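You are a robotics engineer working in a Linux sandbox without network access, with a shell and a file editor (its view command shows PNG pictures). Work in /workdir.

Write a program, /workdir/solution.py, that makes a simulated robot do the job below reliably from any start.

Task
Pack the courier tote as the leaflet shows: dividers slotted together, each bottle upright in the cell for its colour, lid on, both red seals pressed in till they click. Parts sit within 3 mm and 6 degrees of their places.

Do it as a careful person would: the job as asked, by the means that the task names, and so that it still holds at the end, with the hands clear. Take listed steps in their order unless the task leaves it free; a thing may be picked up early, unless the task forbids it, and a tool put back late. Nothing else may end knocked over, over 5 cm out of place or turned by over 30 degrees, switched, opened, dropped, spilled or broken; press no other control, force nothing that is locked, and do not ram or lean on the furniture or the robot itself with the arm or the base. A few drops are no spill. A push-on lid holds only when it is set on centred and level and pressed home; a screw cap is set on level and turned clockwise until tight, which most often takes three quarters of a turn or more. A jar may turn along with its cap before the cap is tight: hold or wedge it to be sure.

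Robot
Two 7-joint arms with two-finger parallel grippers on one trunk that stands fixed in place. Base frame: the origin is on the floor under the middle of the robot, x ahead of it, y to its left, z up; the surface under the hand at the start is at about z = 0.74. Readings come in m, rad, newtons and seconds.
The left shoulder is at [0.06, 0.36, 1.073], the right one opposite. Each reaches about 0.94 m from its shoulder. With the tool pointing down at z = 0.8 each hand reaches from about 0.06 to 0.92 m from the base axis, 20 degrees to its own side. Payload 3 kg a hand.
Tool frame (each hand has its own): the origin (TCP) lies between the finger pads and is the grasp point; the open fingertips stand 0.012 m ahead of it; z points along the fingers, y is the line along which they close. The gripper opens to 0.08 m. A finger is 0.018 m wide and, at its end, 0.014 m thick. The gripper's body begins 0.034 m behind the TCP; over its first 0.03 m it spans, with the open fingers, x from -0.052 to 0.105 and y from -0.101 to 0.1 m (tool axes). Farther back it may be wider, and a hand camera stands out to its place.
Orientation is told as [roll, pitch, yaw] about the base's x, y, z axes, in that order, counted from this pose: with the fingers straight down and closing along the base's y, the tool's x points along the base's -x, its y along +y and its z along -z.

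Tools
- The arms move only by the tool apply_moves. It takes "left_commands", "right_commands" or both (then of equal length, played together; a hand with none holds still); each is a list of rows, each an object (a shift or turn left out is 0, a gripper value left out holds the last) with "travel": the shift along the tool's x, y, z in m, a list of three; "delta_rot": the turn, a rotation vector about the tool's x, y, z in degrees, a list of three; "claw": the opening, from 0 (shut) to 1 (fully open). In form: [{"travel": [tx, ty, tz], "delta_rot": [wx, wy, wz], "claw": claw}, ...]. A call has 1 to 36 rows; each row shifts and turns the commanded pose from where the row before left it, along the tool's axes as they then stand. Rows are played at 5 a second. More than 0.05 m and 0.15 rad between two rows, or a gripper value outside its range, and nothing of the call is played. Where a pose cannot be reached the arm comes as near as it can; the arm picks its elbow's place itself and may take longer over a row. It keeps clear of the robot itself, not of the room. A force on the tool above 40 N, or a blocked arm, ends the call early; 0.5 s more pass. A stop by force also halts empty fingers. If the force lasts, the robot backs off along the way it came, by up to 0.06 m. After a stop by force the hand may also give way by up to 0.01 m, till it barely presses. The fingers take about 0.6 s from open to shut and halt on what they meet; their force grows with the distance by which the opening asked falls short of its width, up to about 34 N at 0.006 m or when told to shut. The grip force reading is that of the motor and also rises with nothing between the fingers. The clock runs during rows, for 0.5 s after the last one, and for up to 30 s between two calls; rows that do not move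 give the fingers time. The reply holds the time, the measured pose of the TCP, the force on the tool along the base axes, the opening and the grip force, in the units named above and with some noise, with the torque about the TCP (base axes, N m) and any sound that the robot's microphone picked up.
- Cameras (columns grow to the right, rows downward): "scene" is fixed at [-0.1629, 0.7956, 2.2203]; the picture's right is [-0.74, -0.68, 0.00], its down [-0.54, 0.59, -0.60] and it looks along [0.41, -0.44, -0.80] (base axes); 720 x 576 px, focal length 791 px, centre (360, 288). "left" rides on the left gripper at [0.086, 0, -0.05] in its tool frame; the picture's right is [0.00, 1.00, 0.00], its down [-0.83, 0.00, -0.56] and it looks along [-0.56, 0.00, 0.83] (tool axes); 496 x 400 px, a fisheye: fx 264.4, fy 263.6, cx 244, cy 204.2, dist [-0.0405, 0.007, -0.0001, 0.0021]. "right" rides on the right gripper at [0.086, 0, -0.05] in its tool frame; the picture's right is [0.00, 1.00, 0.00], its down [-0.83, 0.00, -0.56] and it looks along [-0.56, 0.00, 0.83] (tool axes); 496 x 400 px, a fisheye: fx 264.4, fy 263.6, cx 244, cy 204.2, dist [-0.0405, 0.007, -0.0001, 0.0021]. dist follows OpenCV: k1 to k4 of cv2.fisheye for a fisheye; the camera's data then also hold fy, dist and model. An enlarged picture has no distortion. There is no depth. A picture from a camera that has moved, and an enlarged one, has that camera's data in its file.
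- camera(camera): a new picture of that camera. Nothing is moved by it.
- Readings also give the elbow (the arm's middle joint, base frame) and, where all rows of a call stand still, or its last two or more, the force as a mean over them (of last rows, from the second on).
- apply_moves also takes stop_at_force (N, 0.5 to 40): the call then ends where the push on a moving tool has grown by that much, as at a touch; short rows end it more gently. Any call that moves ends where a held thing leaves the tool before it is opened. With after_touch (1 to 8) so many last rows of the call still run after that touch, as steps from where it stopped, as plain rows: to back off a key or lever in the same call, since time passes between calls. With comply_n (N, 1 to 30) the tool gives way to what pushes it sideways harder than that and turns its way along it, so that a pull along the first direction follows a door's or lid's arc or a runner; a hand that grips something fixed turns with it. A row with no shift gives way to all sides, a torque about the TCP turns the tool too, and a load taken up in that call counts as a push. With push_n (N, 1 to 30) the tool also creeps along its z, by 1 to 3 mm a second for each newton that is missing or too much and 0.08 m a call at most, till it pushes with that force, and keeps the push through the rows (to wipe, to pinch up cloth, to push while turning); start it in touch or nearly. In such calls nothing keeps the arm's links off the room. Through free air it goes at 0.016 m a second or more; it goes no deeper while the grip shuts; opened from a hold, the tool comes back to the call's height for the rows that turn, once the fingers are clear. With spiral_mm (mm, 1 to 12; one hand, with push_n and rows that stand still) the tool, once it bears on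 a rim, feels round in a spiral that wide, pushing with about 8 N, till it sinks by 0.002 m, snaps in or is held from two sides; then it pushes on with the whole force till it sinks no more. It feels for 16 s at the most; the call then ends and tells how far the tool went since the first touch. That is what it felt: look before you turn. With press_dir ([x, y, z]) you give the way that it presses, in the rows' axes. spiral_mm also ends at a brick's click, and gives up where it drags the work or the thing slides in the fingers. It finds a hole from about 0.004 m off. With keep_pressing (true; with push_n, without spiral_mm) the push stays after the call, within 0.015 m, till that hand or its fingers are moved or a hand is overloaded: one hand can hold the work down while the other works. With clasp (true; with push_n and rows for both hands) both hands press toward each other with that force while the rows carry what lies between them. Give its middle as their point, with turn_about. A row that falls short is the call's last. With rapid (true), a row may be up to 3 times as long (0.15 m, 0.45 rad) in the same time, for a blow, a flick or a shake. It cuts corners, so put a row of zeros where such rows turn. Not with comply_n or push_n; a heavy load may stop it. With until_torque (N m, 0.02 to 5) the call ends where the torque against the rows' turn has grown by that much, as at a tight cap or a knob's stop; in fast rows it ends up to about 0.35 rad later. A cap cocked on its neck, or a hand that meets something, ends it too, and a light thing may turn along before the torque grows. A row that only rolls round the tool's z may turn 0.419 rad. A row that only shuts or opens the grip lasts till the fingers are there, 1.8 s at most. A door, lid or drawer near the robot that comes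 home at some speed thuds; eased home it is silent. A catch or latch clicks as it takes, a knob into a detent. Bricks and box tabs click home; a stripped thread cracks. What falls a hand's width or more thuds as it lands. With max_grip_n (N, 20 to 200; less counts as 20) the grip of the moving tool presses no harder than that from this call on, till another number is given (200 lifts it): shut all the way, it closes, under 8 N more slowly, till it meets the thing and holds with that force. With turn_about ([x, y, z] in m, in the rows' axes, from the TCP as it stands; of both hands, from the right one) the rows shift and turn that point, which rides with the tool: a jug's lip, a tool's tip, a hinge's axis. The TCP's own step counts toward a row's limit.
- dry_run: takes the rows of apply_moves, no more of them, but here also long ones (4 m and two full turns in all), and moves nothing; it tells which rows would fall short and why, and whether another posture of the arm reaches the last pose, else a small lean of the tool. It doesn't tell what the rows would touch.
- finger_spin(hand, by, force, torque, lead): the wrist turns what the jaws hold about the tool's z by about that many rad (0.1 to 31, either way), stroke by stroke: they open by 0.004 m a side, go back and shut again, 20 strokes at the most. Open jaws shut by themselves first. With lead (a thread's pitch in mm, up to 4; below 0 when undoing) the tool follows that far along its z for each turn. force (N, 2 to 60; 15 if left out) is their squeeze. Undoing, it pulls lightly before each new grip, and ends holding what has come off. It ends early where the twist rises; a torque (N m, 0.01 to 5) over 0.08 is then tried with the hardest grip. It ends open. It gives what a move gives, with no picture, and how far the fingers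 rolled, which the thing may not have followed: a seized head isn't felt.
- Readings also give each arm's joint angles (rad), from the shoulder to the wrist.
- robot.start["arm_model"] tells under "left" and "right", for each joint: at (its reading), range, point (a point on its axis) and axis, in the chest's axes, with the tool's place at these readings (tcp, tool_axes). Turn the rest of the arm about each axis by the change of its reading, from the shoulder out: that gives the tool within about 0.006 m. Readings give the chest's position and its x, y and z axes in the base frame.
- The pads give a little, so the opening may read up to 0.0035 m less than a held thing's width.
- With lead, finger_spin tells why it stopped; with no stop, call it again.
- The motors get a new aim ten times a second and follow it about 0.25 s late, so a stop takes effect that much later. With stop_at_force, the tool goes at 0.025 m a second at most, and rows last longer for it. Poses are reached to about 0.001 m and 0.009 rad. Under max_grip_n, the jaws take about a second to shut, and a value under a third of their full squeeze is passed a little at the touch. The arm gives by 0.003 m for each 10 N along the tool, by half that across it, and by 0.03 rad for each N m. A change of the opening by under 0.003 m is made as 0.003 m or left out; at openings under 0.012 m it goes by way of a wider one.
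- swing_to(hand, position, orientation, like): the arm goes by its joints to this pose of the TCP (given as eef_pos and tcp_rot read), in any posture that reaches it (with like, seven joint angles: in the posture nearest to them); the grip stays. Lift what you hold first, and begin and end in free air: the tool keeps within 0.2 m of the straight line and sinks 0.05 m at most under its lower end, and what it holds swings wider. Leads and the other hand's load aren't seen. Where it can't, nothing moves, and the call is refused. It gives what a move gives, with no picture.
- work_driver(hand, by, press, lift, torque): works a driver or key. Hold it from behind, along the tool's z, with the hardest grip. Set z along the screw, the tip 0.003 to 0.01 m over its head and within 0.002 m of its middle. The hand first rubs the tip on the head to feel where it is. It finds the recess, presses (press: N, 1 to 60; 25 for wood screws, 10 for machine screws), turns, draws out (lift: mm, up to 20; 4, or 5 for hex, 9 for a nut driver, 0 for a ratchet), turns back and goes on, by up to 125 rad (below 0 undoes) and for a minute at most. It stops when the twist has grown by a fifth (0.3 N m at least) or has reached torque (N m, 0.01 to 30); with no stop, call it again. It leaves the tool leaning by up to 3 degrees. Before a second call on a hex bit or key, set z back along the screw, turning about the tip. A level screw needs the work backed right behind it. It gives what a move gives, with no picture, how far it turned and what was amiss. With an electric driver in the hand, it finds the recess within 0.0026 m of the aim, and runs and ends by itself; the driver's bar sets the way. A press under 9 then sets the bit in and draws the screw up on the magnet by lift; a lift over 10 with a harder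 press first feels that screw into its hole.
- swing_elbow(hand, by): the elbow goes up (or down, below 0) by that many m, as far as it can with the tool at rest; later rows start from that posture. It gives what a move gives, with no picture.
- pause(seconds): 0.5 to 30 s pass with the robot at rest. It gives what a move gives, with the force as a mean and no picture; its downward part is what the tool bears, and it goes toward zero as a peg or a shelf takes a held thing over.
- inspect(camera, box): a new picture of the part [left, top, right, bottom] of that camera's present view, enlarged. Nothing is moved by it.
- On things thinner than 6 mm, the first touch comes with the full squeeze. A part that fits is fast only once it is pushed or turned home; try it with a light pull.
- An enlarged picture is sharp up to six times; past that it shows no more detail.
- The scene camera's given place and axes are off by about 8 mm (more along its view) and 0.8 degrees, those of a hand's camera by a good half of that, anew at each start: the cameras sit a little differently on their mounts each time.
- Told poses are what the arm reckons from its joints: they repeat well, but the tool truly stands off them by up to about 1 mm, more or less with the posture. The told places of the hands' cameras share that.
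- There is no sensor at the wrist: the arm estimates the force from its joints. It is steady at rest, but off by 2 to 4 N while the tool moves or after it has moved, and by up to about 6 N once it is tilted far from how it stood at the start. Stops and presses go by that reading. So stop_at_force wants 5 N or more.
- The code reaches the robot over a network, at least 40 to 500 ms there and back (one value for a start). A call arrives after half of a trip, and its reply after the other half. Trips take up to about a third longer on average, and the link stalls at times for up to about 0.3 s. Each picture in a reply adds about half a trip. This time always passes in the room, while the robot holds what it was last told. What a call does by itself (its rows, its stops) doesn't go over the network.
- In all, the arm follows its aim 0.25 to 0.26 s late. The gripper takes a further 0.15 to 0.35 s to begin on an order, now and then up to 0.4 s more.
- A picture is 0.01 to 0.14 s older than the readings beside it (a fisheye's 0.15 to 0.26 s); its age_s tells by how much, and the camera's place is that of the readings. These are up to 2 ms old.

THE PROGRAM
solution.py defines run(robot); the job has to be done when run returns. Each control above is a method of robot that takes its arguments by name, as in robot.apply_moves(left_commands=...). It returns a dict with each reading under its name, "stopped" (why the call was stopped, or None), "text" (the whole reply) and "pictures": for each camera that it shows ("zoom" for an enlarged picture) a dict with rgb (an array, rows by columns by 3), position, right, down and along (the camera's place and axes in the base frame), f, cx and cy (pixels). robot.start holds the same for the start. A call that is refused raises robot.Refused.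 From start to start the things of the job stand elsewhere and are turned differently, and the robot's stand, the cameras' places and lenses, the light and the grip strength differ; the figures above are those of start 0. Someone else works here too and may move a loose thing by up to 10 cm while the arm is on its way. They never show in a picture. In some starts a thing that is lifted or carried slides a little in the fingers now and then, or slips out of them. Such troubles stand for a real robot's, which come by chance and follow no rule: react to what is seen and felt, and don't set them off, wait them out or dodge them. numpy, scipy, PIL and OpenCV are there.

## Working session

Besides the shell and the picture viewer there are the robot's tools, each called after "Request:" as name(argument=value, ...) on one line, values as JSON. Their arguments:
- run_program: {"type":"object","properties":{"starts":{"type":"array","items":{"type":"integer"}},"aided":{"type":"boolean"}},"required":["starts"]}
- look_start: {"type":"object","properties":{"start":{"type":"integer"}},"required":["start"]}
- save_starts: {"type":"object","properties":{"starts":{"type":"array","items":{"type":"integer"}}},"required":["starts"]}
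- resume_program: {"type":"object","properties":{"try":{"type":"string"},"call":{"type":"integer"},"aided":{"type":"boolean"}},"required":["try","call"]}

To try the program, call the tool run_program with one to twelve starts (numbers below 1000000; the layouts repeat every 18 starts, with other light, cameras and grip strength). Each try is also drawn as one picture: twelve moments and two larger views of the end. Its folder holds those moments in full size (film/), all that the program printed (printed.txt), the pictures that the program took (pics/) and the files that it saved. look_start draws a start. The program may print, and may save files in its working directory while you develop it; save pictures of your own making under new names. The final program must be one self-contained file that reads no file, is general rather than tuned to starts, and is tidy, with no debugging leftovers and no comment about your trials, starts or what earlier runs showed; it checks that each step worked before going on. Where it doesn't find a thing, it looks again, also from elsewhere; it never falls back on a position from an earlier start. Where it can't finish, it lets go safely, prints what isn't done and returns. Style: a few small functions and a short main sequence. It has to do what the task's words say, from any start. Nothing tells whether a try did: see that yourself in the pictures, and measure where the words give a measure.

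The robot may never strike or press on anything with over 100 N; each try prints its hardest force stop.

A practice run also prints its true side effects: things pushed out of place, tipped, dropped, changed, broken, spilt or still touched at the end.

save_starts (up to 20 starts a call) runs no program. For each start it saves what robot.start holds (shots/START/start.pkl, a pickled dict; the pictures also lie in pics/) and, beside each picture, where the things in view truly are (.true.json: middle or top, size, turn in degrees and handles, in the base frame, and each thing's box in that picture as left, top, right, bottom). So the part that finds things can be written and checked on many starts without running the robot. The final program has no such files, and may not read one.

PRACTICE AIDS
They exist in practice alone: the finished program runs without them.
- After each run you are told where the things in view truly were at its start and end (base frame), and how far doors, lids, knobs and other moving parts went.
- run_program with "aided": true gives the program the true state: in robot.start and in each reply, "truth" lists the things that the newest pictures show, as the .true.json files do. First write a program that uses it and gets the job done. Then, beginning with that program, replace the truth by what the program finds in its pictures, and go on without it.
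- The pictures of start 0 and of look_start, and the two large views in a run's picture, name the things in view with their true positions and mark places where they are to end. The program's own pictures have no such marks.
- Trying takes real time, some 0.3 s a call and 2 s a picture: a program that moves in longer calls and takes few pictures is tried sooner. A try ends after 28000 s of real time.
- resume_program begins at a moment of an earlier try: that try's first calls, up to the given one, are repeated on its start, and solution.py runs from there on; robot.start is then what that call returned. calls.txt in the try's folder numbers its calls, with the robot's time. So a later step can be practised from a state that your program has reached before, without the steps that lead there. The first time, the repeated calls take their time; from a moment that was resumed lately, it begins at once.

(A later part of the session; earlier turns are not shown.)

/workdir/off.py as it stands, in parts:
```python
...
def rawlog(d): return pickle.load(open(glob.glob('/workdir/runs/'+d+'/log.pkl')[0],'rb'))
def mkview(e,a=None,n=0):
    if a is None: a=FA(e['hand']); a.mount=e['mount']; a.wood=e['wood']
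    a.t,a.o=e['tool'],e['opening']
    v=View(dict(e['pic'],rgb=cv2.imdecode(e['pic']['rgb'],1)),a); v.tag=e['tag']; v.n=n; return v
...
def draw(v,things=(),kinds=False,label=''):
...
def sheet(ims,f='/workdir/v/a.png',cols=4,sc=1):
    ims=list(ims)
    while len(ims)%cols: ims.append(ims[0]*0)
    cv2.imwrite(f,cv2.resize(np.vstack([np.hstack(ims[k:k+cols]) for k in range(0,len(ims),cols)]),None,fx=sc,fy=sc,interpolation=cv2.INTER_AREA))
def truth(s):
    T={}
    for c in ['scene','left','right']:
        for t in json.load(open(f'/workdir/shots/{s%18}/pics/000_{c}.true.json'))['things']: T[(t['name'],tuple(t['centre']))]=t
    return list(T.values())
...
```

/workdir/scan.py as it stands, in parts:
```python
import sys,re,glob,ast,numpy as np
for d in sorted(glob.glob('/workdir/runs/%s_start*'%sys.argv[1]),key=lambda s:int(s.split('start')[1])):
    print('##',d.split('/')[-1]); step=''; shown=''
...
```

```bash
cd /workdir && python3 scan.py 010 210
```

```text
## 010_start18
  ===== call 471 press_seal [113]
     706.7  gripped #115 dxy [ 1.2 -2. ] dz 1.0 tilt 91
     711.6  lifted #116 dxy [ 2.  -2.3] dz 0.6 tilt 91
     717.5  brought #117 dxy [-2.3 -1.4] dz 0.4 tilt 91
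     752.8  gripped #122 dxy [-2.6 -2.7] dz 2.0 tilt 91
     757.8  lifted #123 dxy [-2.3 -3. ] dz 1.3 tilt 91
     785.3   call 533 apply_moves stopped: None ['heard: snap']
  ===== call 536 press_seal [-113]
     805.5 NOTE the seal is not where it was
  ===== call 579 press_seal [-113]
     908.4  gripped #157 dxy [0.3 0.1] dz 3.0 tilt 91
     913.4  lifted #158 dxy [ 0.1 -0.6] dz 2.3 tilt 91
     918.8  brought #159 dxy [0.3 0. ] dz -1.6 tilt 1
     940.5   call 640 apply_moves stopped: None ['heard: snap']
## 010_start19
  ===== call 57 pack_divider [66, 0]
     132.8 pressed off [1.8, 0.5, 0.2] [0.12, -0.11, 0.4] F [-0.4, 0.3, -0.7]
  ===== call 434 close_lid []
     638.1  brought #106 dxy [0.5 0.2] dz 1.6 tilt 1
  ===== call 465 press_seal [113]
     707.7   call 501 apply_moves stopped: None ['heard: snap']
  ===== call 504 press_seal [-113]
     738.6  brought #120 dxy [3.8 3.1] dz 0.0 tilt 91
     769.6  gripped #125 dxy [2.3 3. ] dz 3.0 tilt 91
     774.2  lifted #126 dxy [3.  3.7] dz 2.8 tilt 91
     786.2 lowered off [0.3, 0.1, 5.4] [-0.11, 0.22, -0.01] F [-0.5, 1.1, -1.2]
     786.2 NOTE the seal did not go in
## 010_start22
  ===== call 466 press_seal [113]
     817.0  gripped #111 dxy [-1.9  3.1] dz 0.0 tilt 91
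     822.8  lifted #112 dxy [-2.   3.2] dz 0.1 tilt 91
     875.4  gripped #118 dxy [-0.8  0.4] dz 2.0 tilt 91
     881.1  lifted #119 dxy [-0.2  0.1] dz 2.0 tilt 90
     914.4   call 529 apply_moves stopped: None ['heard: snap']
     915.7 NOTE the right arm fell short
## 010_start25
  ===== call 219 pack_bottle ['purple', 25.0, -25.0]
     315.8   call 235 apply_moves stopped: stopped in row 4 (right hand): the held thing left the tool; the commanded pose is now the measured one []
     315.8 NOTE the purple bottle did not come along
## 010_start28
  ===== call 221 pack_bottle ['purple', 25.0, -25.0]
     428.2 lowered off [1.8, -0.6, -0.1] [0.2, 0.11, 0.4] F [0.3, 0.7, 0.2]
  ===== call 471 press_seal [113]
     840.4  brought #117 dxy [3.2 2.4] dz 0.4 tilt 91
     877.9  gripped #122 dxy [2.5 2.9] dz 3.0 tilt 91
     883.9  lifted #123 dxy [2.5 2.6] dz 3.5 tilt 91
  ===== call 535 press_seal [-113]
     942.4  gripped #129 dxy [-2.8  1.3] dz 1.0 tilt 91
     948.4  lifted #130 dxy [-2.6  1.4] dz 1.0 tilt 91
     975.2 measure #134 seal [455.6, -132.5, 748.0] yaw 89.60 moved [-4.4, -0.5, 0.0] -0.40 seen 0.99 TRUE red seal [455.0, -123.0, 748.0] yaw -180.0 tilt 91 z [0.737, 0.759]
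     989.6  gripped #136 dxy [-0.6 -0.5] dz 4.0 tilt 92
     995.6  lifted #137 dxy [-0.6 -0.3] dz 4.3 tilt 92
    1008.7 lowered off [-0.0, 0.5, 8.7] [-0.26, -0.07, 0.04] F [0.6, -1.8, -1.7]
    1008.7 NOTE the seal did not go in
## 010_start29
  ===== call 155 pack_divider [-66, 50]
     234.0  brought #45 dxy [0.4 0.5] dz -2.9 tilt 0
  ===== call 343 pack_bottle ['orange', 25.0, 25.0]
     474.5   call 358 apply_moves stopped: stopped in row 4 (right hand): the held thing left the tool; the commanded pose is now the measured one []
     474.5 NOTE the orange bottle did not come along
## 010_start30
  ===== call 88 pack_divider [22, -50]
     169.9  lifted #30 dxy [-0.4  0.2] dz -1.8 tilt 0
     175.5  brought #32 dxy [ 0.3 -0.1] dz -1.6 tilt 0
  ===== call 372 pack_bottle ['purple', -25.0, 25.0]
     637.0   call 388 apply_moves stopped: stopped in row 4 (right hand): the held thing left the tool; the commanded pose is now the measured one ['heard: thud']
     637.0 NOTE the purple bottle did not come along
## 010_start31
  ===== call 470 press_seal [113]
     723.8  gripped #113 dxy [0.8 2.9] dz 1.0 tilt 91
     728.7  lifted #114 dxy [0.7 3.1] dz 0.7 tilt 90
     755.8   call 505 apply_moves stopped: None ['heard: snap']
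  ===== call 508 press_seal [-113]
     781.8  gripped #121 dxy [0.7 3.2] dz 0.0 tilt 91
     786.7  lifted #122 dxy [0.6 2.8] dz 0.4 tilt 91
     815.3 pressed off [0.7, -0.7, 1.8] [-0.15, 0.17, -0.29] F [-4.2, 2.1, 19.2]
## 010_start32
  ===== call 469 press_seal [113]
     663.4  gripped #111 dxy [3.3 2.4] dz 1.1 tilt 91
     667.8  lifted #112 dxy [2.6 2.7] dz 0.9 tilt 90
     672.9  brought #113 dxy [2.8 2.7] dz 1.1 tilt 91
     699.4  gripped #118 dxy [3.1 2.7] dz 4.0 tilt 91
     703.9  lifted #119 dxy [3.8 2.8] dz 4.0 tilt 91
     728.7 pressed off [2.1, -0.1, 1.2] [0.18, -0.29, 0.4] F [-5.6, 1.0, 18.7]
  ===== call 533 press_seal [-113]
     744.1 measure #124 seal [601.4, 150.0, 748.0] yaw -95.02 moved [0.0, 0.0, 0.0] 0.01 seen 0.49 TRUE red seal [640.0, 225.0, 748.0] yaw -13.0 tilt 91 z [0.737, 0.759]
     744.1 NOTE the seal is not where it was
  ===== call 571 press_seal [-113]
     799.8  gripped #142 dxy [-2.5  0. ] dz 4.0 tilt 90
     804.2  lifted #143 dxy [-2.  -0.5] dz 4.4 tilt 90
     812.7  brought #144 dxy [2.3 2.7] dz 4.4 tilt 91
     842.6  gripped #149 dxy [3.  3.3] dz 4.1 tilt 91
     847.0  lifted #150 dxy [3.  3.8] dz 4.7 tilt 91
## 010_start33
  ===== call 469 press_seal [113]
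     702.2  gripped #113 dxy [-2.4  2.8] dz 0.0 tilt 91
     707.0  lifted #114 dxy [-1.9  2.8] dz 0.3 tilt 91
     712.8  brought #115 dxy [3.3 2.4] dz 0.3 tilt 91
     741.9  gripped #120 dxy [1.9 2.6] dz 3.0 tilt 91
     746.7  lifted #121 dxy [2.4 2.8] dz 3.2 tilt 91
     773.2   call 530 apply_moves stopped: None ['heard: snap']
  ===== call 533 press_seal [-113]
     812.1  brought #129 dxy [3.1 2.3] dz 0.2 tilt 91
     844.2  gripped #134 dxy [1.7 2.8] dz 3.0 tilt 91
     849.0  lifted #135 dxy [1.4 3. ] dz 2.9 tilt 92
## 010_start34
  ===== call 314 pack_bottle ['green', 75.0, 25.0]
     502.6  gripped #80 dxy [2.4 0. ] dz 0.9 tilt 1
  ===== call 471 press_seal [113]
     741.6 NOTE the seal is not where it was
  ===== call 512 press_seal [113]
     805.3  gripped #135 dxy [2.5 0.6] dz 0.0 tilt 90
     810.5  lifted #136 dxy [2.6 0. ] dz 0.4 tilt 90
     817.7  brought #137 dxy [-2.  2.] dz -0.1 tilt 90
     856.0  gripped #142 dxy [-3.7  1.9] dz 5.0 tilt 91
     861.2  lifted #143 dxy [-3.   2.8] dz 6.0 tilt 91
     873.2 lowered off [0.8, -0.2, 9.6] [-0.03, -0.3, -0.19] F [1.1, 0.5, 1.6]
     873.2 NOTE the seal did not go in
## 010_start35
  ===== call 373 pack_bottle ['purple', -25.0, 25.0]
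     613.7   call 391 apply_moves stopped: stopped in row 10 (right hand): the held thing left the tool; the commanded pose is now the measured one ['heard: thud']
     613.7 NOTE the right arm was stopped on its way: stopped in row 10 (right hand): the held thing left the tool; the commanded pose is now the measured one
```

```bash
cd /workdir && for s in 18 19; do echo "## $s"; sed -n '/press_seal/,$p' runs/010_start$s/trace.txt | cut -c1-260; done
```

```text
## 18
 683.9 ===== call 471 press_seal [113]
 683.9 plan left seal score 4.40 [474.2, 371.3, 753.5] y-45.7 p0.0 r0.0 -> [412.0, -180.0, 753.5] y-135.0 p0.0 r0.0
 695.1 measure #113 seal [475.5, 371.7, 748.0] yaw -45.89 moved [1.3, 0.4, 0.0] -0.16 seen 0.97 TRUE red seal [482.0, 365.0, 748.0] yaw 134.0 tilt 91 z [0.74, 0.756]
 700.6 measure #114 seal [475.5, 371.8, 748.0] yaw -45.92 moved [0.0, 0.0, 0.0] -0.02 seen 0.88 TRUE red seal [482.0, 365.0, 748.0] yaw 134.0 tilt 91 z [0.74, 0.756]
 706.7 gripped #115 [475.2, 371.5, 753.8] y-46.0 p0.0 r0.3 w 14.4 expect [479.8, 367.0, 748.0] top 756.0 TRUE red seal [481.0, 365.0, 748.0] yaw 68.0 tilt 91 z [0.74, 0.757]
 711.6 lifted #116 [475.3, 372.7, 950.2] y-45.6 p-0.2 r0.0 w 14.4 expect [480.0, 368.3, 944.4] top 952.4 TRUE red seal [482.0, 366.0, 945.0] yaw 69.0 tilt 91 z [0.936, 0.953]
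 717.5 brought #117 [410.6, -179.8, 784.4] y-135.1 p0.0 r0.1 w 14.4 expect [406.3, -184.6, 778.6] top 786.6 TRUE red seal [404.0, -186.0, 778.0] yaw -25.0 tilt 91 z [0.77, 0.787]
 721.4 lowered off [-0.2, -0.0, 0.3] [0.1, -0.0, -0.17] F [1.2, 0.7, 1.9]
 725.8 released #118 [411.4, -179.6, 775.9] y-135.1 p0.0 r0.1 w 26.3 expect [407.1, -184.4, 770.1] top 778.1 TRUE red seal [406.0, -187.0, 748.0] yaw -42.0 tilt 91 z [0.739, 0.758]
 725.8 plan right seal score 3.85 [413.4, -178.6, 756.4] y45.0 p42.0 r0.0 -> [434.8, 143.6, 859.0] y48.4 p-48.0 r0.0
 737.1 measure #119 lid [501.9, 55.0, 832.0] yaw 123.30 moved [-0.8, -0.6, 0.0] -0.15 seen 1.00 TRUE tote lid [502.0, 55.0, 845.0] yaw -57.0 tilt 0 z [0.832, 0.859]
 741.4 measure #120 seal [412.3, -179.9, 748.0] yaw -135.60 moved [0.3, 0.1, 0.0] -0.60 seen 0.94 TRUE red seal [406.0, -187.0, 748.0] yaw -42.0 tilt 91 z [0.739, 0.758]
 747.0 measure #121 seal [412.3, -179.8, 748.0] yaw -135.53 moved [-0.0, 0.1, 0.0] 0.07 seen 0.91 TRUE red seal [406.0, -187.0, 748.0] yaw -42.0 tilt 91 z [0.739, 0.758]
 752.8 gripped #122 [413.4, -178.2, 756.5] y44.7 p42.1 r0.3 w 14.8 expect [407.6, -184.3, 748.0] top 756.0 TRUE red seal [405.0, -187.0, 749.0] yaw -42.0 tilt 91 z [0.739, 0.758]
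 757.8 lifted #123 [413.0, -177.9, 950.2] y44.4 p42.1 r-0.2 w 14.8 expect [407.3, -184.0, 941.7] top 949.7 TRUE red seal [405.0, -187.0, 942.0] yaw -41.0 tilt 91 z [0.933, 0.951]
 763.6 brought #124 [434.5, 143.3, 899.4] y49.0 p-47.8 r-0.6 w 14.8 expect [440.4, 149.4, 887.5] top 905.5 TRUE red seal [441.0, 150.0, 888.0] yaw -122.0 tilt 1 z [0.87, 0.906]
 770.0 lowered off [0.8, -0.1, 0.2] [-0.13, -0.01, -0.19] F [-0.4, 0.8, 0.6]
 774.4 released #125 [434.5, 143.0, 881.1] y48.5 p-47.9 r-0.4 w 25.6 expect [440.5, 149.1, 869.2] top 887.2 TRUE red seal [441.0, 151.0, 840.0] yaw -123.0 tilt 0 z [0.822, 0.858]
 785.3   call 533 apply_moves stopped: None ['heard: snap']
 785.3 pressed off [0.4, 0.2, -0.3] [0.03, 0.11, -0.11] F [-6.3, -5.4, 22.8]
 787.6 released #126 [440.0, 149.0, 898.3] y48.5 p0.2 r-0.2 w 0.0 expect [441.3, 149.3, 886.7] top 902.0 TRUE red seal [441.0, 151.0, 839.0] yaw -123.0 tilt 0 z [0.821, 0.857]
 787.6 ===== call 536 press_seal [-113]
 787.6 plan left seal score 2.66 [740.3, 412.8, 753.5] y0.9 p0.0 r0.0 -> [422.0, -180.0, 753.5] y-90.0 p0.0 r0.0
 800.0 measure #127 seal [742.3, 405.2, 748.0] yaw 91.38 moved [1.8, 2.5, 0.0] 0.47 seen 0.98 TRUE red seal [742.0, 415.0, 748.0] yaw -89.0 tilt 91 z [0.74, 0.756]
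 805.5 measure #128 seal [742.3, 405.2, 748.0] yaw 91.28 moved [0.0, 0.0, 0.0] -0.10 seen 0.70 TRUE red seal [742.0, 415.0, 748.0] yaw -89.0 tilt 91 z [0.74, 0.756]
 805.5 NOTE the seal is not where it was
 841.8 ===== call 579 press_seal [-113]
 841.8 plan left seal score 3.10 [739.7, 413.6, 753.5] y0.9 p0.0 r0.0 -> [422.0, -180.0, 753.5] y-90.0 p0.0 r0.0
 855.5 measure #148 seal [742.3, 405.2, 748.0] yaw 91.31 moved [2.5, 1.6, 0.0] 0.38 seen 0.98 TRUE red seal [742.0, 415.0, 748.0] yaw -89.0 tilt 91 z [0.74, 0.756]
 860.9 measure #149 seal [742.3, 405.2, 748.0] yaw 91.19 moved [0.0, 0.0, 0.0] -0.11 seen 0.88 TRUE red seal [742.0, 415.0, 748.0] yaw -89.0 tilt 91 z [0.74, 0.756]
 867.6 gripped #150 [742.3, 415.5, 753.5] y1.1 p-0.2 r-0.1 w 34.9 expect [742.3, 415.1, 748.0] top 756.0 TRUE red seal [742.0, 415.0, 748.0] yaw -118.0 tilt 91 z [0.74, 0.756]
 872.6 lifted #151 [742.5, 415.0, 949.9] y1.0 p0.2 r0.2 w 34.9 expect [742.5, 414.7, 944.3] top 952.4 TRUE red seal [742.0, 415.0, 944.0] yaw -89.0 tilt 91 z [0.936, 0.953]
 879.2 brought #152 [423.0, -180.4, 785.5] y-90.1 p-0.5 r-0.2 w 34.9 expect [422.7, -180.2, 780.0] top 788.0 TRUE red seal [423.0, -180.0, 780.0] yaw 128.0 tilt 90 z [0.772, 0.788]
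 883.0 lowered off [-0.1, -0.1, 0.5] [0.09, 0.23, -0.29] F [-0.3, 1.1, 1.5]
 887.5 released #153 [422.2, -180.1, 775.5] y-90.0 p0.0 r-0.4 w 46.1 expect [421.9, -179.9, 770.1] top 778.1 TRUE red seal [421.0, -178.0, 748.0] yaw 93.0 tilt 91 z [0.738, 0.758]
 887.5 plan left seal score 4.31 [410.0, -180.0, 756.4] y-180.0 p42.0 r0.0 -> [569.5, -33.1, 859.0] y-131.7 p-48.0 r0.0
 892.4 measure #154 lid [501.5, 55.3, 832.0] yaw 123.34 moved [-0.4, 0.2, 0.0] 0.04 seen 0.97 TRUE tote lid [503.0, 56.0, 845.0] yaw -57.0 tilt 0 z [0.832, 0.859]
 897.0 measure #155 seal [411.1, -178.0, 748.0] yaw 0.65 moved [-0.9, 2.0, 0.0] 0.65 seen 0.92 TRUE red seal [421.0, -178.0, 748.0] yaw 93.0 tilt 91 z [0.738, 0.758]
 902.5 measure #156 seal [410.8, -178.2, 748.0] yaw 1.09 moved [-0.4, -0.2, 0.0] 0.44 seen 0.91 TRUE red seal [421.0, -178.0, 748.0] yaw 93.0 tilt 91 z [0.738, 0.758]
 908.4 gripped #157 [408.5, -178.2, 756.4] y-178.8 p42.0 r0.1 w 14.0 expect [420.7, -178.1, 748.0] top 756.0 TRUE red seal [421.0, -178.0, 749.0] yaw 92.0 tilt 91 z [0.738, 0.759]
 913.4 lifted #158 [409.7, -177.6, 950.1] y-179.2 p41.9 r-0.2 w 14.0 expect [421.9, -177.4, 941.7] top 949.7 TRUE red seal [422.0, -178.0, 942.0] yaw 92.0 tilt 91 z [0.932, 0.952]
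 918.8 brought #159 [569.4, -33.8, 898.8] y-131.5 p-48.2 r-0.3 w 14.0 expect [563.7, -40.0, 886.6] top 904.6 TRUE red seal [564.0, -40.0, 885.0] yaw 66.0 tilt 1 z [0.867, 0.903]
 925.3 lowered off [0.4, 0.9, -0.4] [-0.04, -0.18, 0.3] F [1.5, 3.2, 2.0]
 929.5 released #160 [568.9, -32.5, 880.4] y-131.4 p-48.5 r0.1 w 25.9 expect [563.3, -38.8, 868.2] top 886.3 TRUE red seal [565.0, -38.0, 840.0] yaw 67.0 tilt 0 z [0.822, 0.858]
 940.5   call 640 apply_moves stopped: None ['heard: snap']
 940.5 pressed off [0.3, -0.6, 0.7] [0.04, 0.0, 0.17] F [-3.1, 5.5, 23.9]
 943.0 released #161 [563.6, -39.4, 899.5] y-131.7 p0.0 r0.1 w 0.0 expect [562.8, -39.7, 887.7] top 903.0 TRUE red seal [565.0, -38.0, 839.0] yaw 67.0 tilt 0 z [0.821, 0.857]
## 19
 649.4 ===== call 465 press_seal [113]
 649.4 plan left seal score 3.70 [701.0, 333.7, 756.4] y-188.0 p42.0 r0.0 -> [580.8, 75.6, 859.0] y-76.5 p-48.0 r0.0
 659.2 measure #108 lid [609.4, -42.6, 832.0] yaw 103.45 moved [0.2, -0.1, 0.0] -0.08 seen 1.00 TRUE tote lid [609.0, -42.0, 845.0] yaw 103.0 tilt 0 z [0.832, 0.859]
 665.0 measure #109 seal [703.6, 334.1, 748.0] yaw -7.98 moved [0.6, 0.7, 0.0] 0.03 seen 0.98 TRUE red seal [714.0, 333.0, 748.0] yaw 172.0 tilt 91 z [0.74, 0.756]
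 670.4 measure #110 seal [703.4, 334.1, 748.0] yaw -7.91 moved [-0.1, -0.0, 0.0] 0.07 seen 0.93 TRUE red seal [714.0, 333.0, 748.0] yaw 172.0 tilt 91 z [0.74, 0.756]
 675.9 gripped #111 [701.4, 334.9, 756.2] y-188.2 p42.3 r-0.4 w 14.3 expect [712.9, 334.1, 748.0] top 756.0 TRUE red seal [714.0, 333.0, 748.0] yaw 130.0 tilt 91 z [0.74, 0.757]
 680.6 lifted #112 [702.0, 334.5, 949.6] y-187.7 p41.7 r0.3 w 14.3 expect [713.4, 333.7, 941.4] top 949.5 TRUE red seal [714.0, 333.0, 942.0] yaw 91.0 tilt 90 z [0.933, 0.95]
 687.0 brought #113 [580.6, 75.1, 897.9] y-77.3 p-47.5 r0.5 w 14.1 expect [583.0, 67.2, 885.8] top 903.8 TRUE red seal [582.0, 68.0, 885.0] yaw 104.0 tilt 1 z [0.867, 0.903]
 692.9 lowered off [-0.4, -0.4, 0.1] [0.24, 0.04, -0.51] F [-0.3, -0.1, 0.1]
 697.5 released #114 [580.6, 74.6, 881.4] y-76.6 p-47.6 r-0.5 w 26.0 expect [582.9, 66.7, 869.3] top 887.3 TRUE red seal [583.0, 68.0, 840.0] yaw 104.0 tilt 0 z [0.822, 0.858]
 707.7   call 501 apply_moves stopped: None ['heard: snap']
 707.7 pressed off [0.1, -0.6, 0.4] [-0.02, 0.0, 0.4] F [-4.9, 3.5, 22.1]
 709.9 released #115 [582.8, 67.3, 898.9] y-76.4 p0.0 r0.1 w 0.0 expect [584.2, 68.3, 887.3] top 902.7 TRUE red seal [583.0, 68.0, 839.0] yaw 105.0 tilt 0 z [0.821, 0.857]
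 709.9 ===== call 504 press_seal [-113]
 709.9 plan left seal score 3.61 [746.2, 149.7, 754.8] y-84.6 p-9.0 r0.0 -> [412.3, -83.7, 754.8] y-135.0 p-9.0 r0.0
 718.1 measure #116 seal [745.6, 148.5, 748.0] yaw 96.04 moved [-0.7, -0.7, 0.0] 0.60 seen 0.95 TRUE red seal [745.0, 159.0, 748.0] yaw -84.0 tilt 91 z [0.74, 0.756]
 723.3 measure #117 seal [745.6, 148.5, 748.0] yaw 95.86 moved [-0.0, -0.1, 0.0] -0.17 seen 0.89 TRUE red seal [745.0, 159.0, 748.0] yaw -84.0 tilt 91 z [0.74, 0.756]
 728.8 gripped #118 [745.6, 149.8, 755.4] y-84.4 p-9.3 r0.2 w 14.7 expect [745.6, 157.9, 748.0] top 756.0 TRUE red seal [745.0, 159.0, 748.0] yaw -42.0 tilt 91 z [0.74, 0.756]
 733.5 lifted #119 [746.3, 148.0, 950.1] y-83.9 p-9.0 r-0.1 w 14.7 expect [746.2, 156.1, 942.7] top 950.7 TRUE red seal [745.0, 157.0, 943.0] yaw -40.0 tilt 91 z [0.934, 0.951]
 738.6 brought #120 [412.8, -82.8, 785.4] y-135.4 p-9.3 r0.1 w 14.7 expect [416.2, -79.1, 778.0] top 786.0 TRUE red seal [420.0, -76.0, 778.0] yaw -89.0 tilt 91 z [0.77, 0.786]
 742.2 lowered off [-0.0, 0.1, 0.1] [0.39, -0.0, -0.06] F [1.2, 0.0, 1.1]
 746.5 released #121 [413.2, -83.1, 776.6] y-134.9 p-9.3 r0.1 w 25.6 expect [416.6, -79.4, 769.2] top 777.2 TRUE red seal [422.0, -78.0, 748.0] yaw -47.0 tilt 91 z [0.738, 0.758]
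 746.5 plan left seal score 4.27 [410.6, -85.4, 756.4] y-135.0 p42.0 r0.0 -> [627.6, -150.1, 859.0] y-16.6 p-48.0 r0.0
 752.7 measure #122 lid [609.2, -43.0, 832.0] yaw 103.46 moved [-0.2, -0.4, 0.0] 0.01 seen 0.98 TRUE tote lid [609.0, -42.0, 845.0] yaw 103.0 tilt 0 z [0.832, 0.859]
 758.8 measure #123 seal [414.2, -85.5, 748.0] yaw 45.30 moved [2.2, -1.5, 0.0] 0.30 seen 0.90 TRUE red seal [422.0, -78.0, 748.0] yaw -47.0 tilt 91 z [0.738, 0.758]
 764.0 measure #124 seal [414.2, -85.6, 748.0] yaw 45.25 moved [0.0, -0.0, 0.0] -0.05 seen 0.92 TRUE red seal [422.0, -78.0, 748.0] yaw -47.0 tilt 91 z [0.738, 0.758]
 769.6 gripped #125 [412.3, -86.7, 756.1] y-134.9 p41.9 r0.0 w 14.5 expect [418.7, -81.0, 748.0] top 756.0 TRUE red seal [421.0, -78.0, 748.0] yaw -49.0 tilt 91 z [0.738, 0.759]
 774.2 lifted #126 [412.6, -87.4, 950.3] y-134.9 p41.9 r0.0 w 14.5 expect [419.0, -81.7, 942.2] top 950.2 TRUE red seal [422.0, -78.0, 943.0] yaw -49.0 tilt 91 z [0.932, 0.953]
 780.7 brought #127 [628.5, -150.4, 899.0] y-16.8 p-47.9 r0.3 w 14.5 expect [636.4, -152.2, 886.8] top 904.9 TRUE red seal [636.0, -153.0, 886.0] yaw 148.0 tilt 2 z [0.868, 0.904]
 786.2   call 556 apply_moves stopped: stopped in row 9 (left hand): the force on the tool changed by as much as was asked; the commanded pose now li []
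 786.2 lowered off [0.3, 0.1, 5.4] [-0.11, 0.22, -0.01] F [-0.5, 1.1, -1.2]
 786.2 NOTE the seal did not go in
```

```bash
cd /workdir && for s in 25 29 30 35; do echo "## $s"; tail -n 9 runs/010_start$s/trace.txt | cut -c1-260; done; cat runs/010_start35/calls.txt | tail -8 | cut -c1-300
```

```text
## 25
 288.6 lowered off [0.7, -0.4, 0.0] [-0.16, 0.11, -0.4] F [1.2, 0.2, 1.1]
 292.7 released #54 [646.9, 72.3, 854.7] y-131.8 p-0.1 r-0.3 w 24.2 expect [649.8, 76.6, 829.3] top 852.9 TRUE pink bottle [650.0, 76.0, 787.0] yaw 7.0 tilt 0 z [0.744, 0.831]
 292.7 ===== call 219 pack_bottle ['purple', 25.0, -25.0]
 292.7 plan right purple bottle score 3.98 [602.7, -350.2, 829.0] y0.0 p0.0 r0.0 -> [652.4, 27.4, 833.0] y18.6 p0.0 r0.0
 302.5 measure #55 purple bottle [602.1, -350.3, 740.0] yaw 0.00 moved [-0.6, -0.2, 0.0] 0.00 seen 0.96 TRUE purple bottle [603.0, -351.0, 783.0] yaw 177.0 tilt 0 z [0.74, 0.827]
 307.6 measure #56 purple bottle [602.2, -350.4, 740.0] yaw 0.00 moved [0.1, -0.1, 0.0] 0.00 seen 0.94 TRUE purple bottle [603.0, -351.0, 783.0] yaw 177.0 tilt 0 z [0.74, 0.827]
 313.0 gripped #57 [602.9, -350.4, 828.8] y-0.1 p0.2 r-0.4 w 20.5 expect [602.2, -350.4, 803.5] top 827.0 TRUE purple bottle [603.0, -351.0, 784.0] yaw 177.0 tilt 0 z [0.74, 0.827]
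 315.8   call 235 apply_moves stopped: stopped in row 4 (right hand): the held thing left the tool; the commanded pose is now the measured one []
 315.8 NOTE the purple bottle did not come along
## 29
 450.5 lowered off [0.2, -0.0, 0.1] [0.21, 0.29, 0.11] F [-1.3, -0.8, -0.5]
 454.8 released #81 [351.6, 14.0, 854.2] y15.3 p0.4 r0.3 w 23.9 expect [346.7, 13.3, 828.8] top 852.4 TRUE green bottle [345.0, 13.0, 787.0] yaw 8.0 tilt 0 z [0.744, 0.831]
 454.8 ===== call 343 pack_bottle ['orange', 25.0, 25.0]
 454.8 plan right orange bottle score 4.33 [776.0, -359.3, 829.0] y0.0 p0.0 r0.0 -> [390.1, -11.1, 833.0] y60.3 p0.0 r0.0
 460.9 measure #82 orange bottle [776.1, -359.2, 740.0] yaw 0.00 moved [0.1, 0.1, 0.0] 0.00 seen 0.96 TRUE orange bottle [775.0, -359.0, 783.0] yaw 165.0 tilt 0 z [0.74, 0.827]
 466.1 measure #83 orange bottle [776.0, -359.2, 740.0] yaw 0.00 moved [-0.0, -0.0, 0.0] 0.00 seen 0.94 TRUE orange bottle [775.0, -359.0, 783.0] yaw 165.0 tilt 0 z [0.74, 0.827]
 471.7 gripped #84 [775.0, -359.0, 829.0] y0.3 p0.0 r0.0 w 20.5 expect [776.0, -359.2, 803.5] top 827.0 TRUE orange bottle [775.0, -359.0, 784.0] yaw 165.0 tilt 0 z [0.74, 0.827]
 474.5   call 358 apply_moves stopped: stopped in row 4 (right hand): the held thing left the tool; the commanded pose is now the measured one []
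 474.5 NOTE the orange bottle did not come along
## 30
 605.5 lowered off [0.1, -0.4, 1.1] [0.3, -0.0, 0.11] F [0.1, -0.2, 3.1]
 610.3 released #87 [653.3, 176.0, 855.8] y-2.8 p-0.2 r0.1 w 23.9 expect [653.3, 176.5, 830.8] top 854.3 TRUE orange bottle [654.0, 177.0, 787.0] yaw -123.0 tilt 0 z [0.744, 0.831]
 610.3 ===== call 372 pack_bottle ['purple', -25.0, 25.0]
 610.3 plan right purple bottle score 2.89 [845.6, -177.6, 828.6] y15.0 p-18.0 r0.0 -> [648.6, 127.5, 832.6] y-3.1 p-18.0 r-0.0
 620.7 measure #88 purple bottle [848.0, -177.0, 740.0] yaw 0.00 moved [-0.0, -0.0, 0.0] 0.00 seen 0.91 TRUE purple bottle [849.0, -178.0, 783.0] yaw 54.0 tilt 0 z [0.74, 0.827]
 626.8 measure #89 purple bottle [848.3, -176.9, 740.0] yaw 0.00 moved [0.3, 0.1, 0.0] 0.00 seen 0.93 TRUE purple bottle [849.0, -178.0, 783.0] yaw 54.0 tilt 0 z [0.74, 0.827]
 633.4 gripped #90 [845.3, -178.4, 829.3] y15.2 p-17.9 r-0.2 w 20.6 expect [848.3, -176.9, 803.5] top 827.0 TRUE purple bottle [849.0, -178.0, 784.0] yaw 54.0 tilt 0 z [0.74, 0.827]
 637.0   call 388 apply_moves stopped: stopped in row 4 (right hand): the held thing left the tool; the commanded pose is now the measured one ['heard: thud']
 637.0 NOTE the purple bottle did not come along
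## 35
 587.0 released #87 [550.8, -49.5, 855.0] y87.7 p0.1 r0.2 w 24.5 expect [551.1, -49.1, 829.2] top 852.7 TRUE orange bottle [551.0, -50.0, 787.0] yaw -107.0 tilt 0 z [0.744, 0.831]
 587.0 ===== call 373 pack_bottle ['purple', -25.0, 25.0]
 587.0 plan right purple bottle score 3.35 [834.7, -139.1, 828.6] y15.0 p-18.0 r0.0 -> [600.6, -54.4, 832.6] y87.8 p-18.0 r0.0
 593.1 measure #88 purple bottle [837.1, -138.7, 740.0] yaw 0.00 moved [0.1, -0.2, 0.0] 0.00 seen 0.92 TRUE purple bottle [837.0, -138.0, 783.0] yaw 155.0 tilt 0 z [0.74, 0.827]
 599.1 measure #89 purple bottle [837.2, -138.7, 740.0] yaw 0.00 moved [0.1, 0.0, 0.0] 0.00 seen 0.92 TRUE purple bottle [837.0, -138.0, 783.0] yaw 155.0 tilt 0 z [0.74, 0.827]
 605.5 gripped #90 [834.7, -139.2, 828.9] y14.7 p-18.0 r-0.2 w 20.6 expect [837.2, -138.7, 803.5] top 827.0 TRUE purple bottle [837.0, -138.0, 784.0] yaw 155.0 tilt 0 z [0.74, 0.827]
 610.7 lifted #91 [834.7, -139.4, 949.4] y15.1 p-17.9 r-0.1 w 20.6 expect [837.1, -138.7, 924.0] top 947.5 TRUE purple bottle [837.0, -139.0, 904.0] yaw 156.0 tilt 0 z [0.861, 0.948]
 613.7   call 391 apply_moves stopped: stopped in row 10 (right hand): the held thing left the tool; the commanded pose is now the measured one ['heard: thud']
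 613.7 NOTE the right arm was stopped on its way: stopped in row 10 (right hand): the held thing left the tool; the commanded pose is now the measured one
388 609.3 s apply_moves
389 610.7 s pause
390 610.9 s camera
391 613.7 s apply_moves
392 615.1 s pause
393 615.3 s camera
394 616.9 s pause
395 617.1 s camera
```

```bash
cd /workdir && for s in 28 34 22; do echo "## $s"; tail -n 12 runs/010_start$s/trace.txt | cut -c1-230; done; python3 - <<'E'
from off import *
ims=[]
for s,ns in ((19,(127,128,129)),(28,(138,139,140)),(34,(144,145,146))):
    L=rawlog('010_start%d'%s); print(len(L))
    ims+=[draw(mkview(L[n],n=n)) for n in ns]
sheet([i[:400] for i in ims],cols=3)
E
```

```text
## 28
 958.9 lowered off [-0.8, -0.2, -0.2] [-0.32, 0.29, 0.11] F [-1.2, 0.4, 0.3]
 964.1 released #132 [460.5, -131.5, 776.0] y-119.8 p0.0 r0.0 w 31.8 expect [460.1, -122.0, 769.7] top 777.7 TRUE red seal [455.0, -123.0, 748.0] yaw -180.0 tilt 91 z [0.737, 0.759]
 964.1 plan left seal score 3.88 [460.0, -134.0, 756.4] y-90.0 p42.0 r0.0 -> [633.2, 16.2, 859.0] y-129.0 p-48.0 r0.0
 969.9 measure #133 lid [524.7, 55.8, 832.0] yaw 156.12 moved [0.1, 0.2, 0.0] 0.12 seen 0.96 TRUE tote lid [524.0, 56.0, 845.0] yaw 156.0 tilt 0 z [0.832, 0.859]
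 975.2 measure #134 seal [455.6, -132.5, 748.0] yaw 89.60 moved [-4.4, -0.5, 0.0] -0.40 seen 0.99 TRUE red seal [455.0, -123.0, 748.0] yaw -180.0 tilt 91 z [0.737, 0.759]
 982.0 measure #135 seal [455.6, -132.5, 748.0] yaw 89.58 moved [-0.0, 0.0, 0.0] -0.02 seen 0.99 TRUE red seal [455.0, -123.0, 748.0] yaw -180.0 tilt 91 z [0.737, 0.759]
 989.6 gripped #136 [455.2, -134.3, 756.3] y-90.6 p42.0 r-0.1 w 14.6 expect [455.6, -122.5, 748.0] top 756.0 TRUE red seal [455.0, -123.0, 749.0] yaw -179.0 tilt 92 z [0.737, 0.76]
 995.6 lifted #137 [455.2, -134.5, 950.0] y-90.6 p42.0 r-0.1 w 14.6 expect [455.6, -122.7, 941.7] top 949.7 TRUE red seal [455.0, -123.0, 942.0] yaw -178.0 tilt 92 z [0.931, 0.954]
1001.9 brought #138 [633.0, 17.1, 900.0] y-128.7 p-47.6 r0.2 w 14.6 expect [628.1, 10.4, 888.1] top 906.1 TRUE red seal [628.0, 11.0, 888.0] yaw 90.0 tilt 3 z [0.87, 0.907]
1008.7   call 587 apply_moves stopped: stopped in row 8 (left hand): the force on the tool changed by as much as was asked; the commanded pose now li []
1008.7 lowered off [-0.0, 0.5, 8.7] [-0.26, -0.07, 0.04] F [0.6, -1.8, -1.7]
1008.7 NOTE the seal did not go in
## 34
 822.0 lowered off [0.4, -0.6, 0.4] [0.35, -0.46, -0.06] F [0.8, 2.4, 0.1]
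 826.5 released #138 [550.5, -124.9, 777.0] y-134.6 p-17.8 r-0.6 w 46.1 expect [552.1, -127.6, 769.7] top 777.8 TRUE red seal [551.0, -125.0, 748.0] yaw 43.0 tilt 91 z [0.738, 0.758]
 826.5 plan right seal score 3.70 [557.4, -133.4, 756.4] y-45.0 p42.0 r-0.0 -> [615.8, 260.6, 859.0] y22.3 p-48.0 r0.0
 838.2 measure #139 lid [607.1, 152.5, 832.0] yaw 82.39 moved [-1.2, 0.7, 0.0] 0.11 seen 0.86 TRUE tote lid [608.0, 152.0, 845.0] yaw 82.0 tilt 0 z [0.832, 0.859]
 843.5 measure #140 seal [558.3, -132.3, 748.0] yaw 135.23 moved [2.3, -0.3, 0.0] 0.23 seen 0.98 TRUE red seal [551.0, -125.0, 748.0] yaw 43.0 tilt 91 z [0.738, 0.758]
 849.7 measure #141 seal [558.2, -132.5, 748.0] yaw 134.71 moved [-0.1, -0.2, 0.0] -0.52 seen 0.97 TRUE red seal [551.0, -125.0, 748.0] yaw 43.0 tilt 91 z [0.738, 0.758]
 856.0 gripped #142 [559.2, -133.8, 756.0] y-45.6 p42.0 r-0.2 w 14.7 expect [553.7, -127.9, 748.0] top 756.0 TRUE red seal [550.0, -126.0, 750.0] yaw 44.0 tilt 91 z [0.739, 0.761]
 861.2 lifted #143 [559.5, -133.7, 950.0] y-45.6 p42.0 r-0.2 w 14.7 expect [554.0, -127.8, 942.0] top 950.0 TRUE red seal [551.0, -125.0, 944.0] yaw 44.0 tilt 91 z [0.933, 0.956]
 867.2 brought #144 [613.3, 262.0, 900.3] y22.5 p-48.0 r0.2 w 14.7 expect [620.6, 265.2, 888.7] top 906.7 TRUE red seal [619.0, 264.0, 888.0] yaw 168.0 tilt 1 z [0.87, 0.906]
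 873.2   call 565 apply_moves stopped: stopped in row 8 (right hand): the force on the tool changed by as much as was asked; the commanded pose now l []
 873.2 lowered off [0.8, -0.2, 9.6] [-0.03, -0.3, -0.19] F [1.1, 0.5, 1.6]
 873.2 NOTE the seal did not go in
## 22
 839.4 plan right seal score 3.59 [460.0, -278.0, 756.4] y-90.0 p42.0 r0.0 -> [587.4, 98.2, 859.0] y128.1 p-48.0 r0.0
 852.1 measure #115 lid [540.6, 1.1, 832.0] yaw 68.13 moved [0.6, 1.1, 0.0] 0.04 seen 0.91 TRUE tote lid [540.0, 0.0, 845.0] yaw -112.0 tilt 0 z [0.832, 0.859]
 861.5 measure #116 seal [458.8, -276.3, 748.0] yaw 90.53 moved [-1.2, -0.3, 0.0] 0.53 seen 0.96 TRUE red seal [458.0, -266.0, 748.0] yaw -177.0 tilt 91 z [0.738, 0.758]
 868.2 measure #117 seal [458.8, -276.3, 748.0] yaw 90.47 moved [-0.0, -0.0, 0.0] -0.06 seen 0.96 TRUE red seal [458.0, -266.0, 748.0] yaw -177.0 tilt 91 z [0.738, 0.758]
 875.4 gripped #118 [458.4, -278.7, 756.2] y-89.7 p42.3 r0.1 w 14.9 expect [458.8, -266.4, 748.0] top 756.0 TRUE red seal [458.0, -266.0, 748.0] yaw -177.0 tilt 91 z [0.738, 0.758]
 881.1 lifted #119 [457.8, -278.4, 950.2] y-89.5 p42.0 r0.3 w 14.9 expect [458.2, -266.1, 942.0] top 950.0 TRUE red seal [458.0, -266.0, 942.0] yaw -178.0 tilt 90 z [0.932, 0.952]
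 890.7 brought #120 [587.5, 99.6, 899.5] y127.7 p-47.9 r0.5 w 14.9 expect [582.1, 105.8, 887.2] top 905.2 TRUE red seal [582.0, 106.0, 887.0] yaw -39.0 tilt 1 z [0.869, 0.905]
 897.6 lowered off [-0.1, -0.1, 0.0] [-0.39, 0.22, 0.03] F [0.7, 0.1, 2.2]
 902.6 released #121 [588.2, 100.2, 881.1] y127.6 p-47.5 r0.3 w 25.7 expect [582.9, 106.4, 868.7] top 886.7 TRUE red seal [582.0, 105.0, 840.0] yaw -39.0 tilt 0 z [0.822, 0.858]
 914.4   call 529 apply_moves stopped: None ['heard: snap']
 914.4 pressed off [1.0, 0.3, 0.9] [0.02, 0.0, -0.4] F [-3.1, -4.4, 20.9]
 915.7 NOTE the right arm fell short
130
141
147
```

View /workdir/v/a.png

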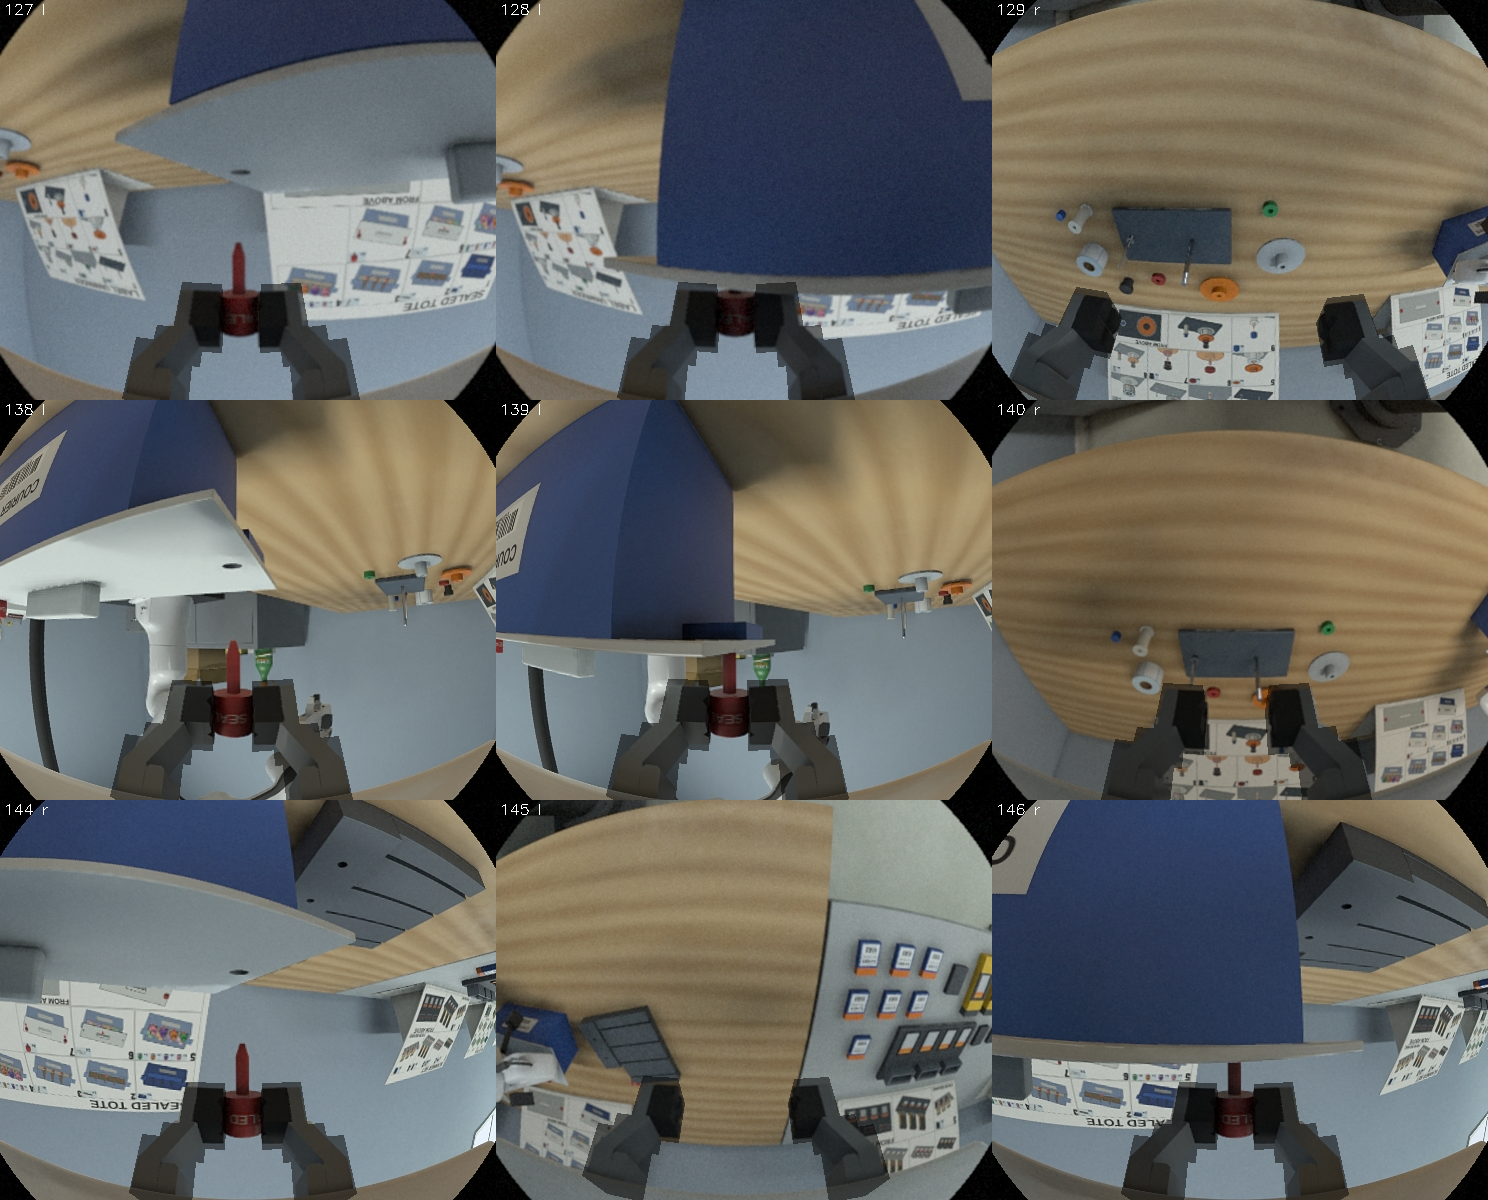

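```bash
cd /workdir && cat > movers.py <<'E'
from off import *
for d in sorted(glob.glob('/workdir/runs/%s_start*'%sys.argv[1]),key=lambda s:int(s.split('start')[1])):
    L=rawlog(d.split('/')[-1]); s=int(d.split('start')[1]); T0=truth(s); seen=set()
    for n,e in enumerate(L):
        for t in e['truth']:
            c=np.array(t['centre']); 
            if not any(k in t['name'] for k in('bottle','seal','lid','divider','courier','slotted')) or c[2]>0.79: continue
            tote=[x for x in e['truth'] if 'courier' in x['name']] or [x for x in T0 if 'courier' in x['name']]
            if 'courier' not in t['name'] and c[2]>0.77 and np.linalg.norm((c-tote[0]['centre'])[:2])<0.085: continue
            o=min([x for x in T0 if x['name']==t['name']],key=lambda x:np.linalg.norm(np.subtract(x['centre'],c)[:2]),default=None)
            if o is None: continue
            dd=np.linalg.norm(np.subtract(o['centre'],c)[:2]); key=(t['name'],tuple(np.round(c[:2]*30)))
            if dd>0.012 and key not in seen and dd<0.13:
                seen.add(key); print(s,'#%d'%n,e['tag'],'t=%.0f'%e['t'],t['name'],o['centre'],'->',t['centre'],'tilt',t.get('tilt'))
E
python3 movers.py 010; python3 - <<'E'
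from off import *
ims=[]
for s,ns in ((29,(86,)),(30,(92,)),(35,(93,)),(25,(59,)),(18,(128,)),(34,(113,114))):
    L=rawlog('010_start%d'%s)
    ims+=[draw(mkview(L[n],n=n)) for n in ns]
sheet(ims,cols=4,sc=0.8)
E
grep -B4 NOTE runs/010_start34/trace.txt | head -5 | cut -c1-220
```

```text
29 #85 pack_bottle['orange', 25.0, 25.0] t=476 orange bottle [0.775, -0.359, 0.783] -> [0.774, -0.297, 0.759] tilt 90
30 #91 pack_bottle['purple', -25.0, 25.0] t=638 purple bottle [0.849, -0.178, 0.783] -> [0.796, -0.138, 0.759] tilt 90
32 #124 press_seal[-113] t=744 red seal [0.6, 0.141, 0.748] -> [0.64, 0.225, 0.748] tilt 91
35 #92 pack_bottle['purple', -25.0, 25.0] t=615 purple bottle [0.837, -0.138, 0.783] -> [0.733, -0.091, 0.759] tilt 90
 730.0 ===== call 471 press_seal [113]
 730.0 plan left seal score 2.74 [822.2, 158.7, 755.7] y7.6 p-18.0 r-0.0 -> [549.6, -124.3, 755.7] y-135.0 p-18.0 r-0.0
 735.7 measure #113 seal [824.9, 168.8, 748.0] yaw -82.69 moved [3.1, 0.1, 0.0] -0.31 seen 0.98 TRUE red seal [828.0, 159.0, 748.0] yaw 97.0 tilt 91 z [0.74, 0.756]
 741.6 measure #114 seal [825.0, 168.8, 748.0] yaw -82.89 moved [0.1, -0.0, 0.0] -0.20 seen 0.71 TRUE red seal [828.0, 159.0, 748.0] yaw 97.0 tilt 91 z [0.74, 0.756]
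 741.6 NOTE the seal is not where it was
```

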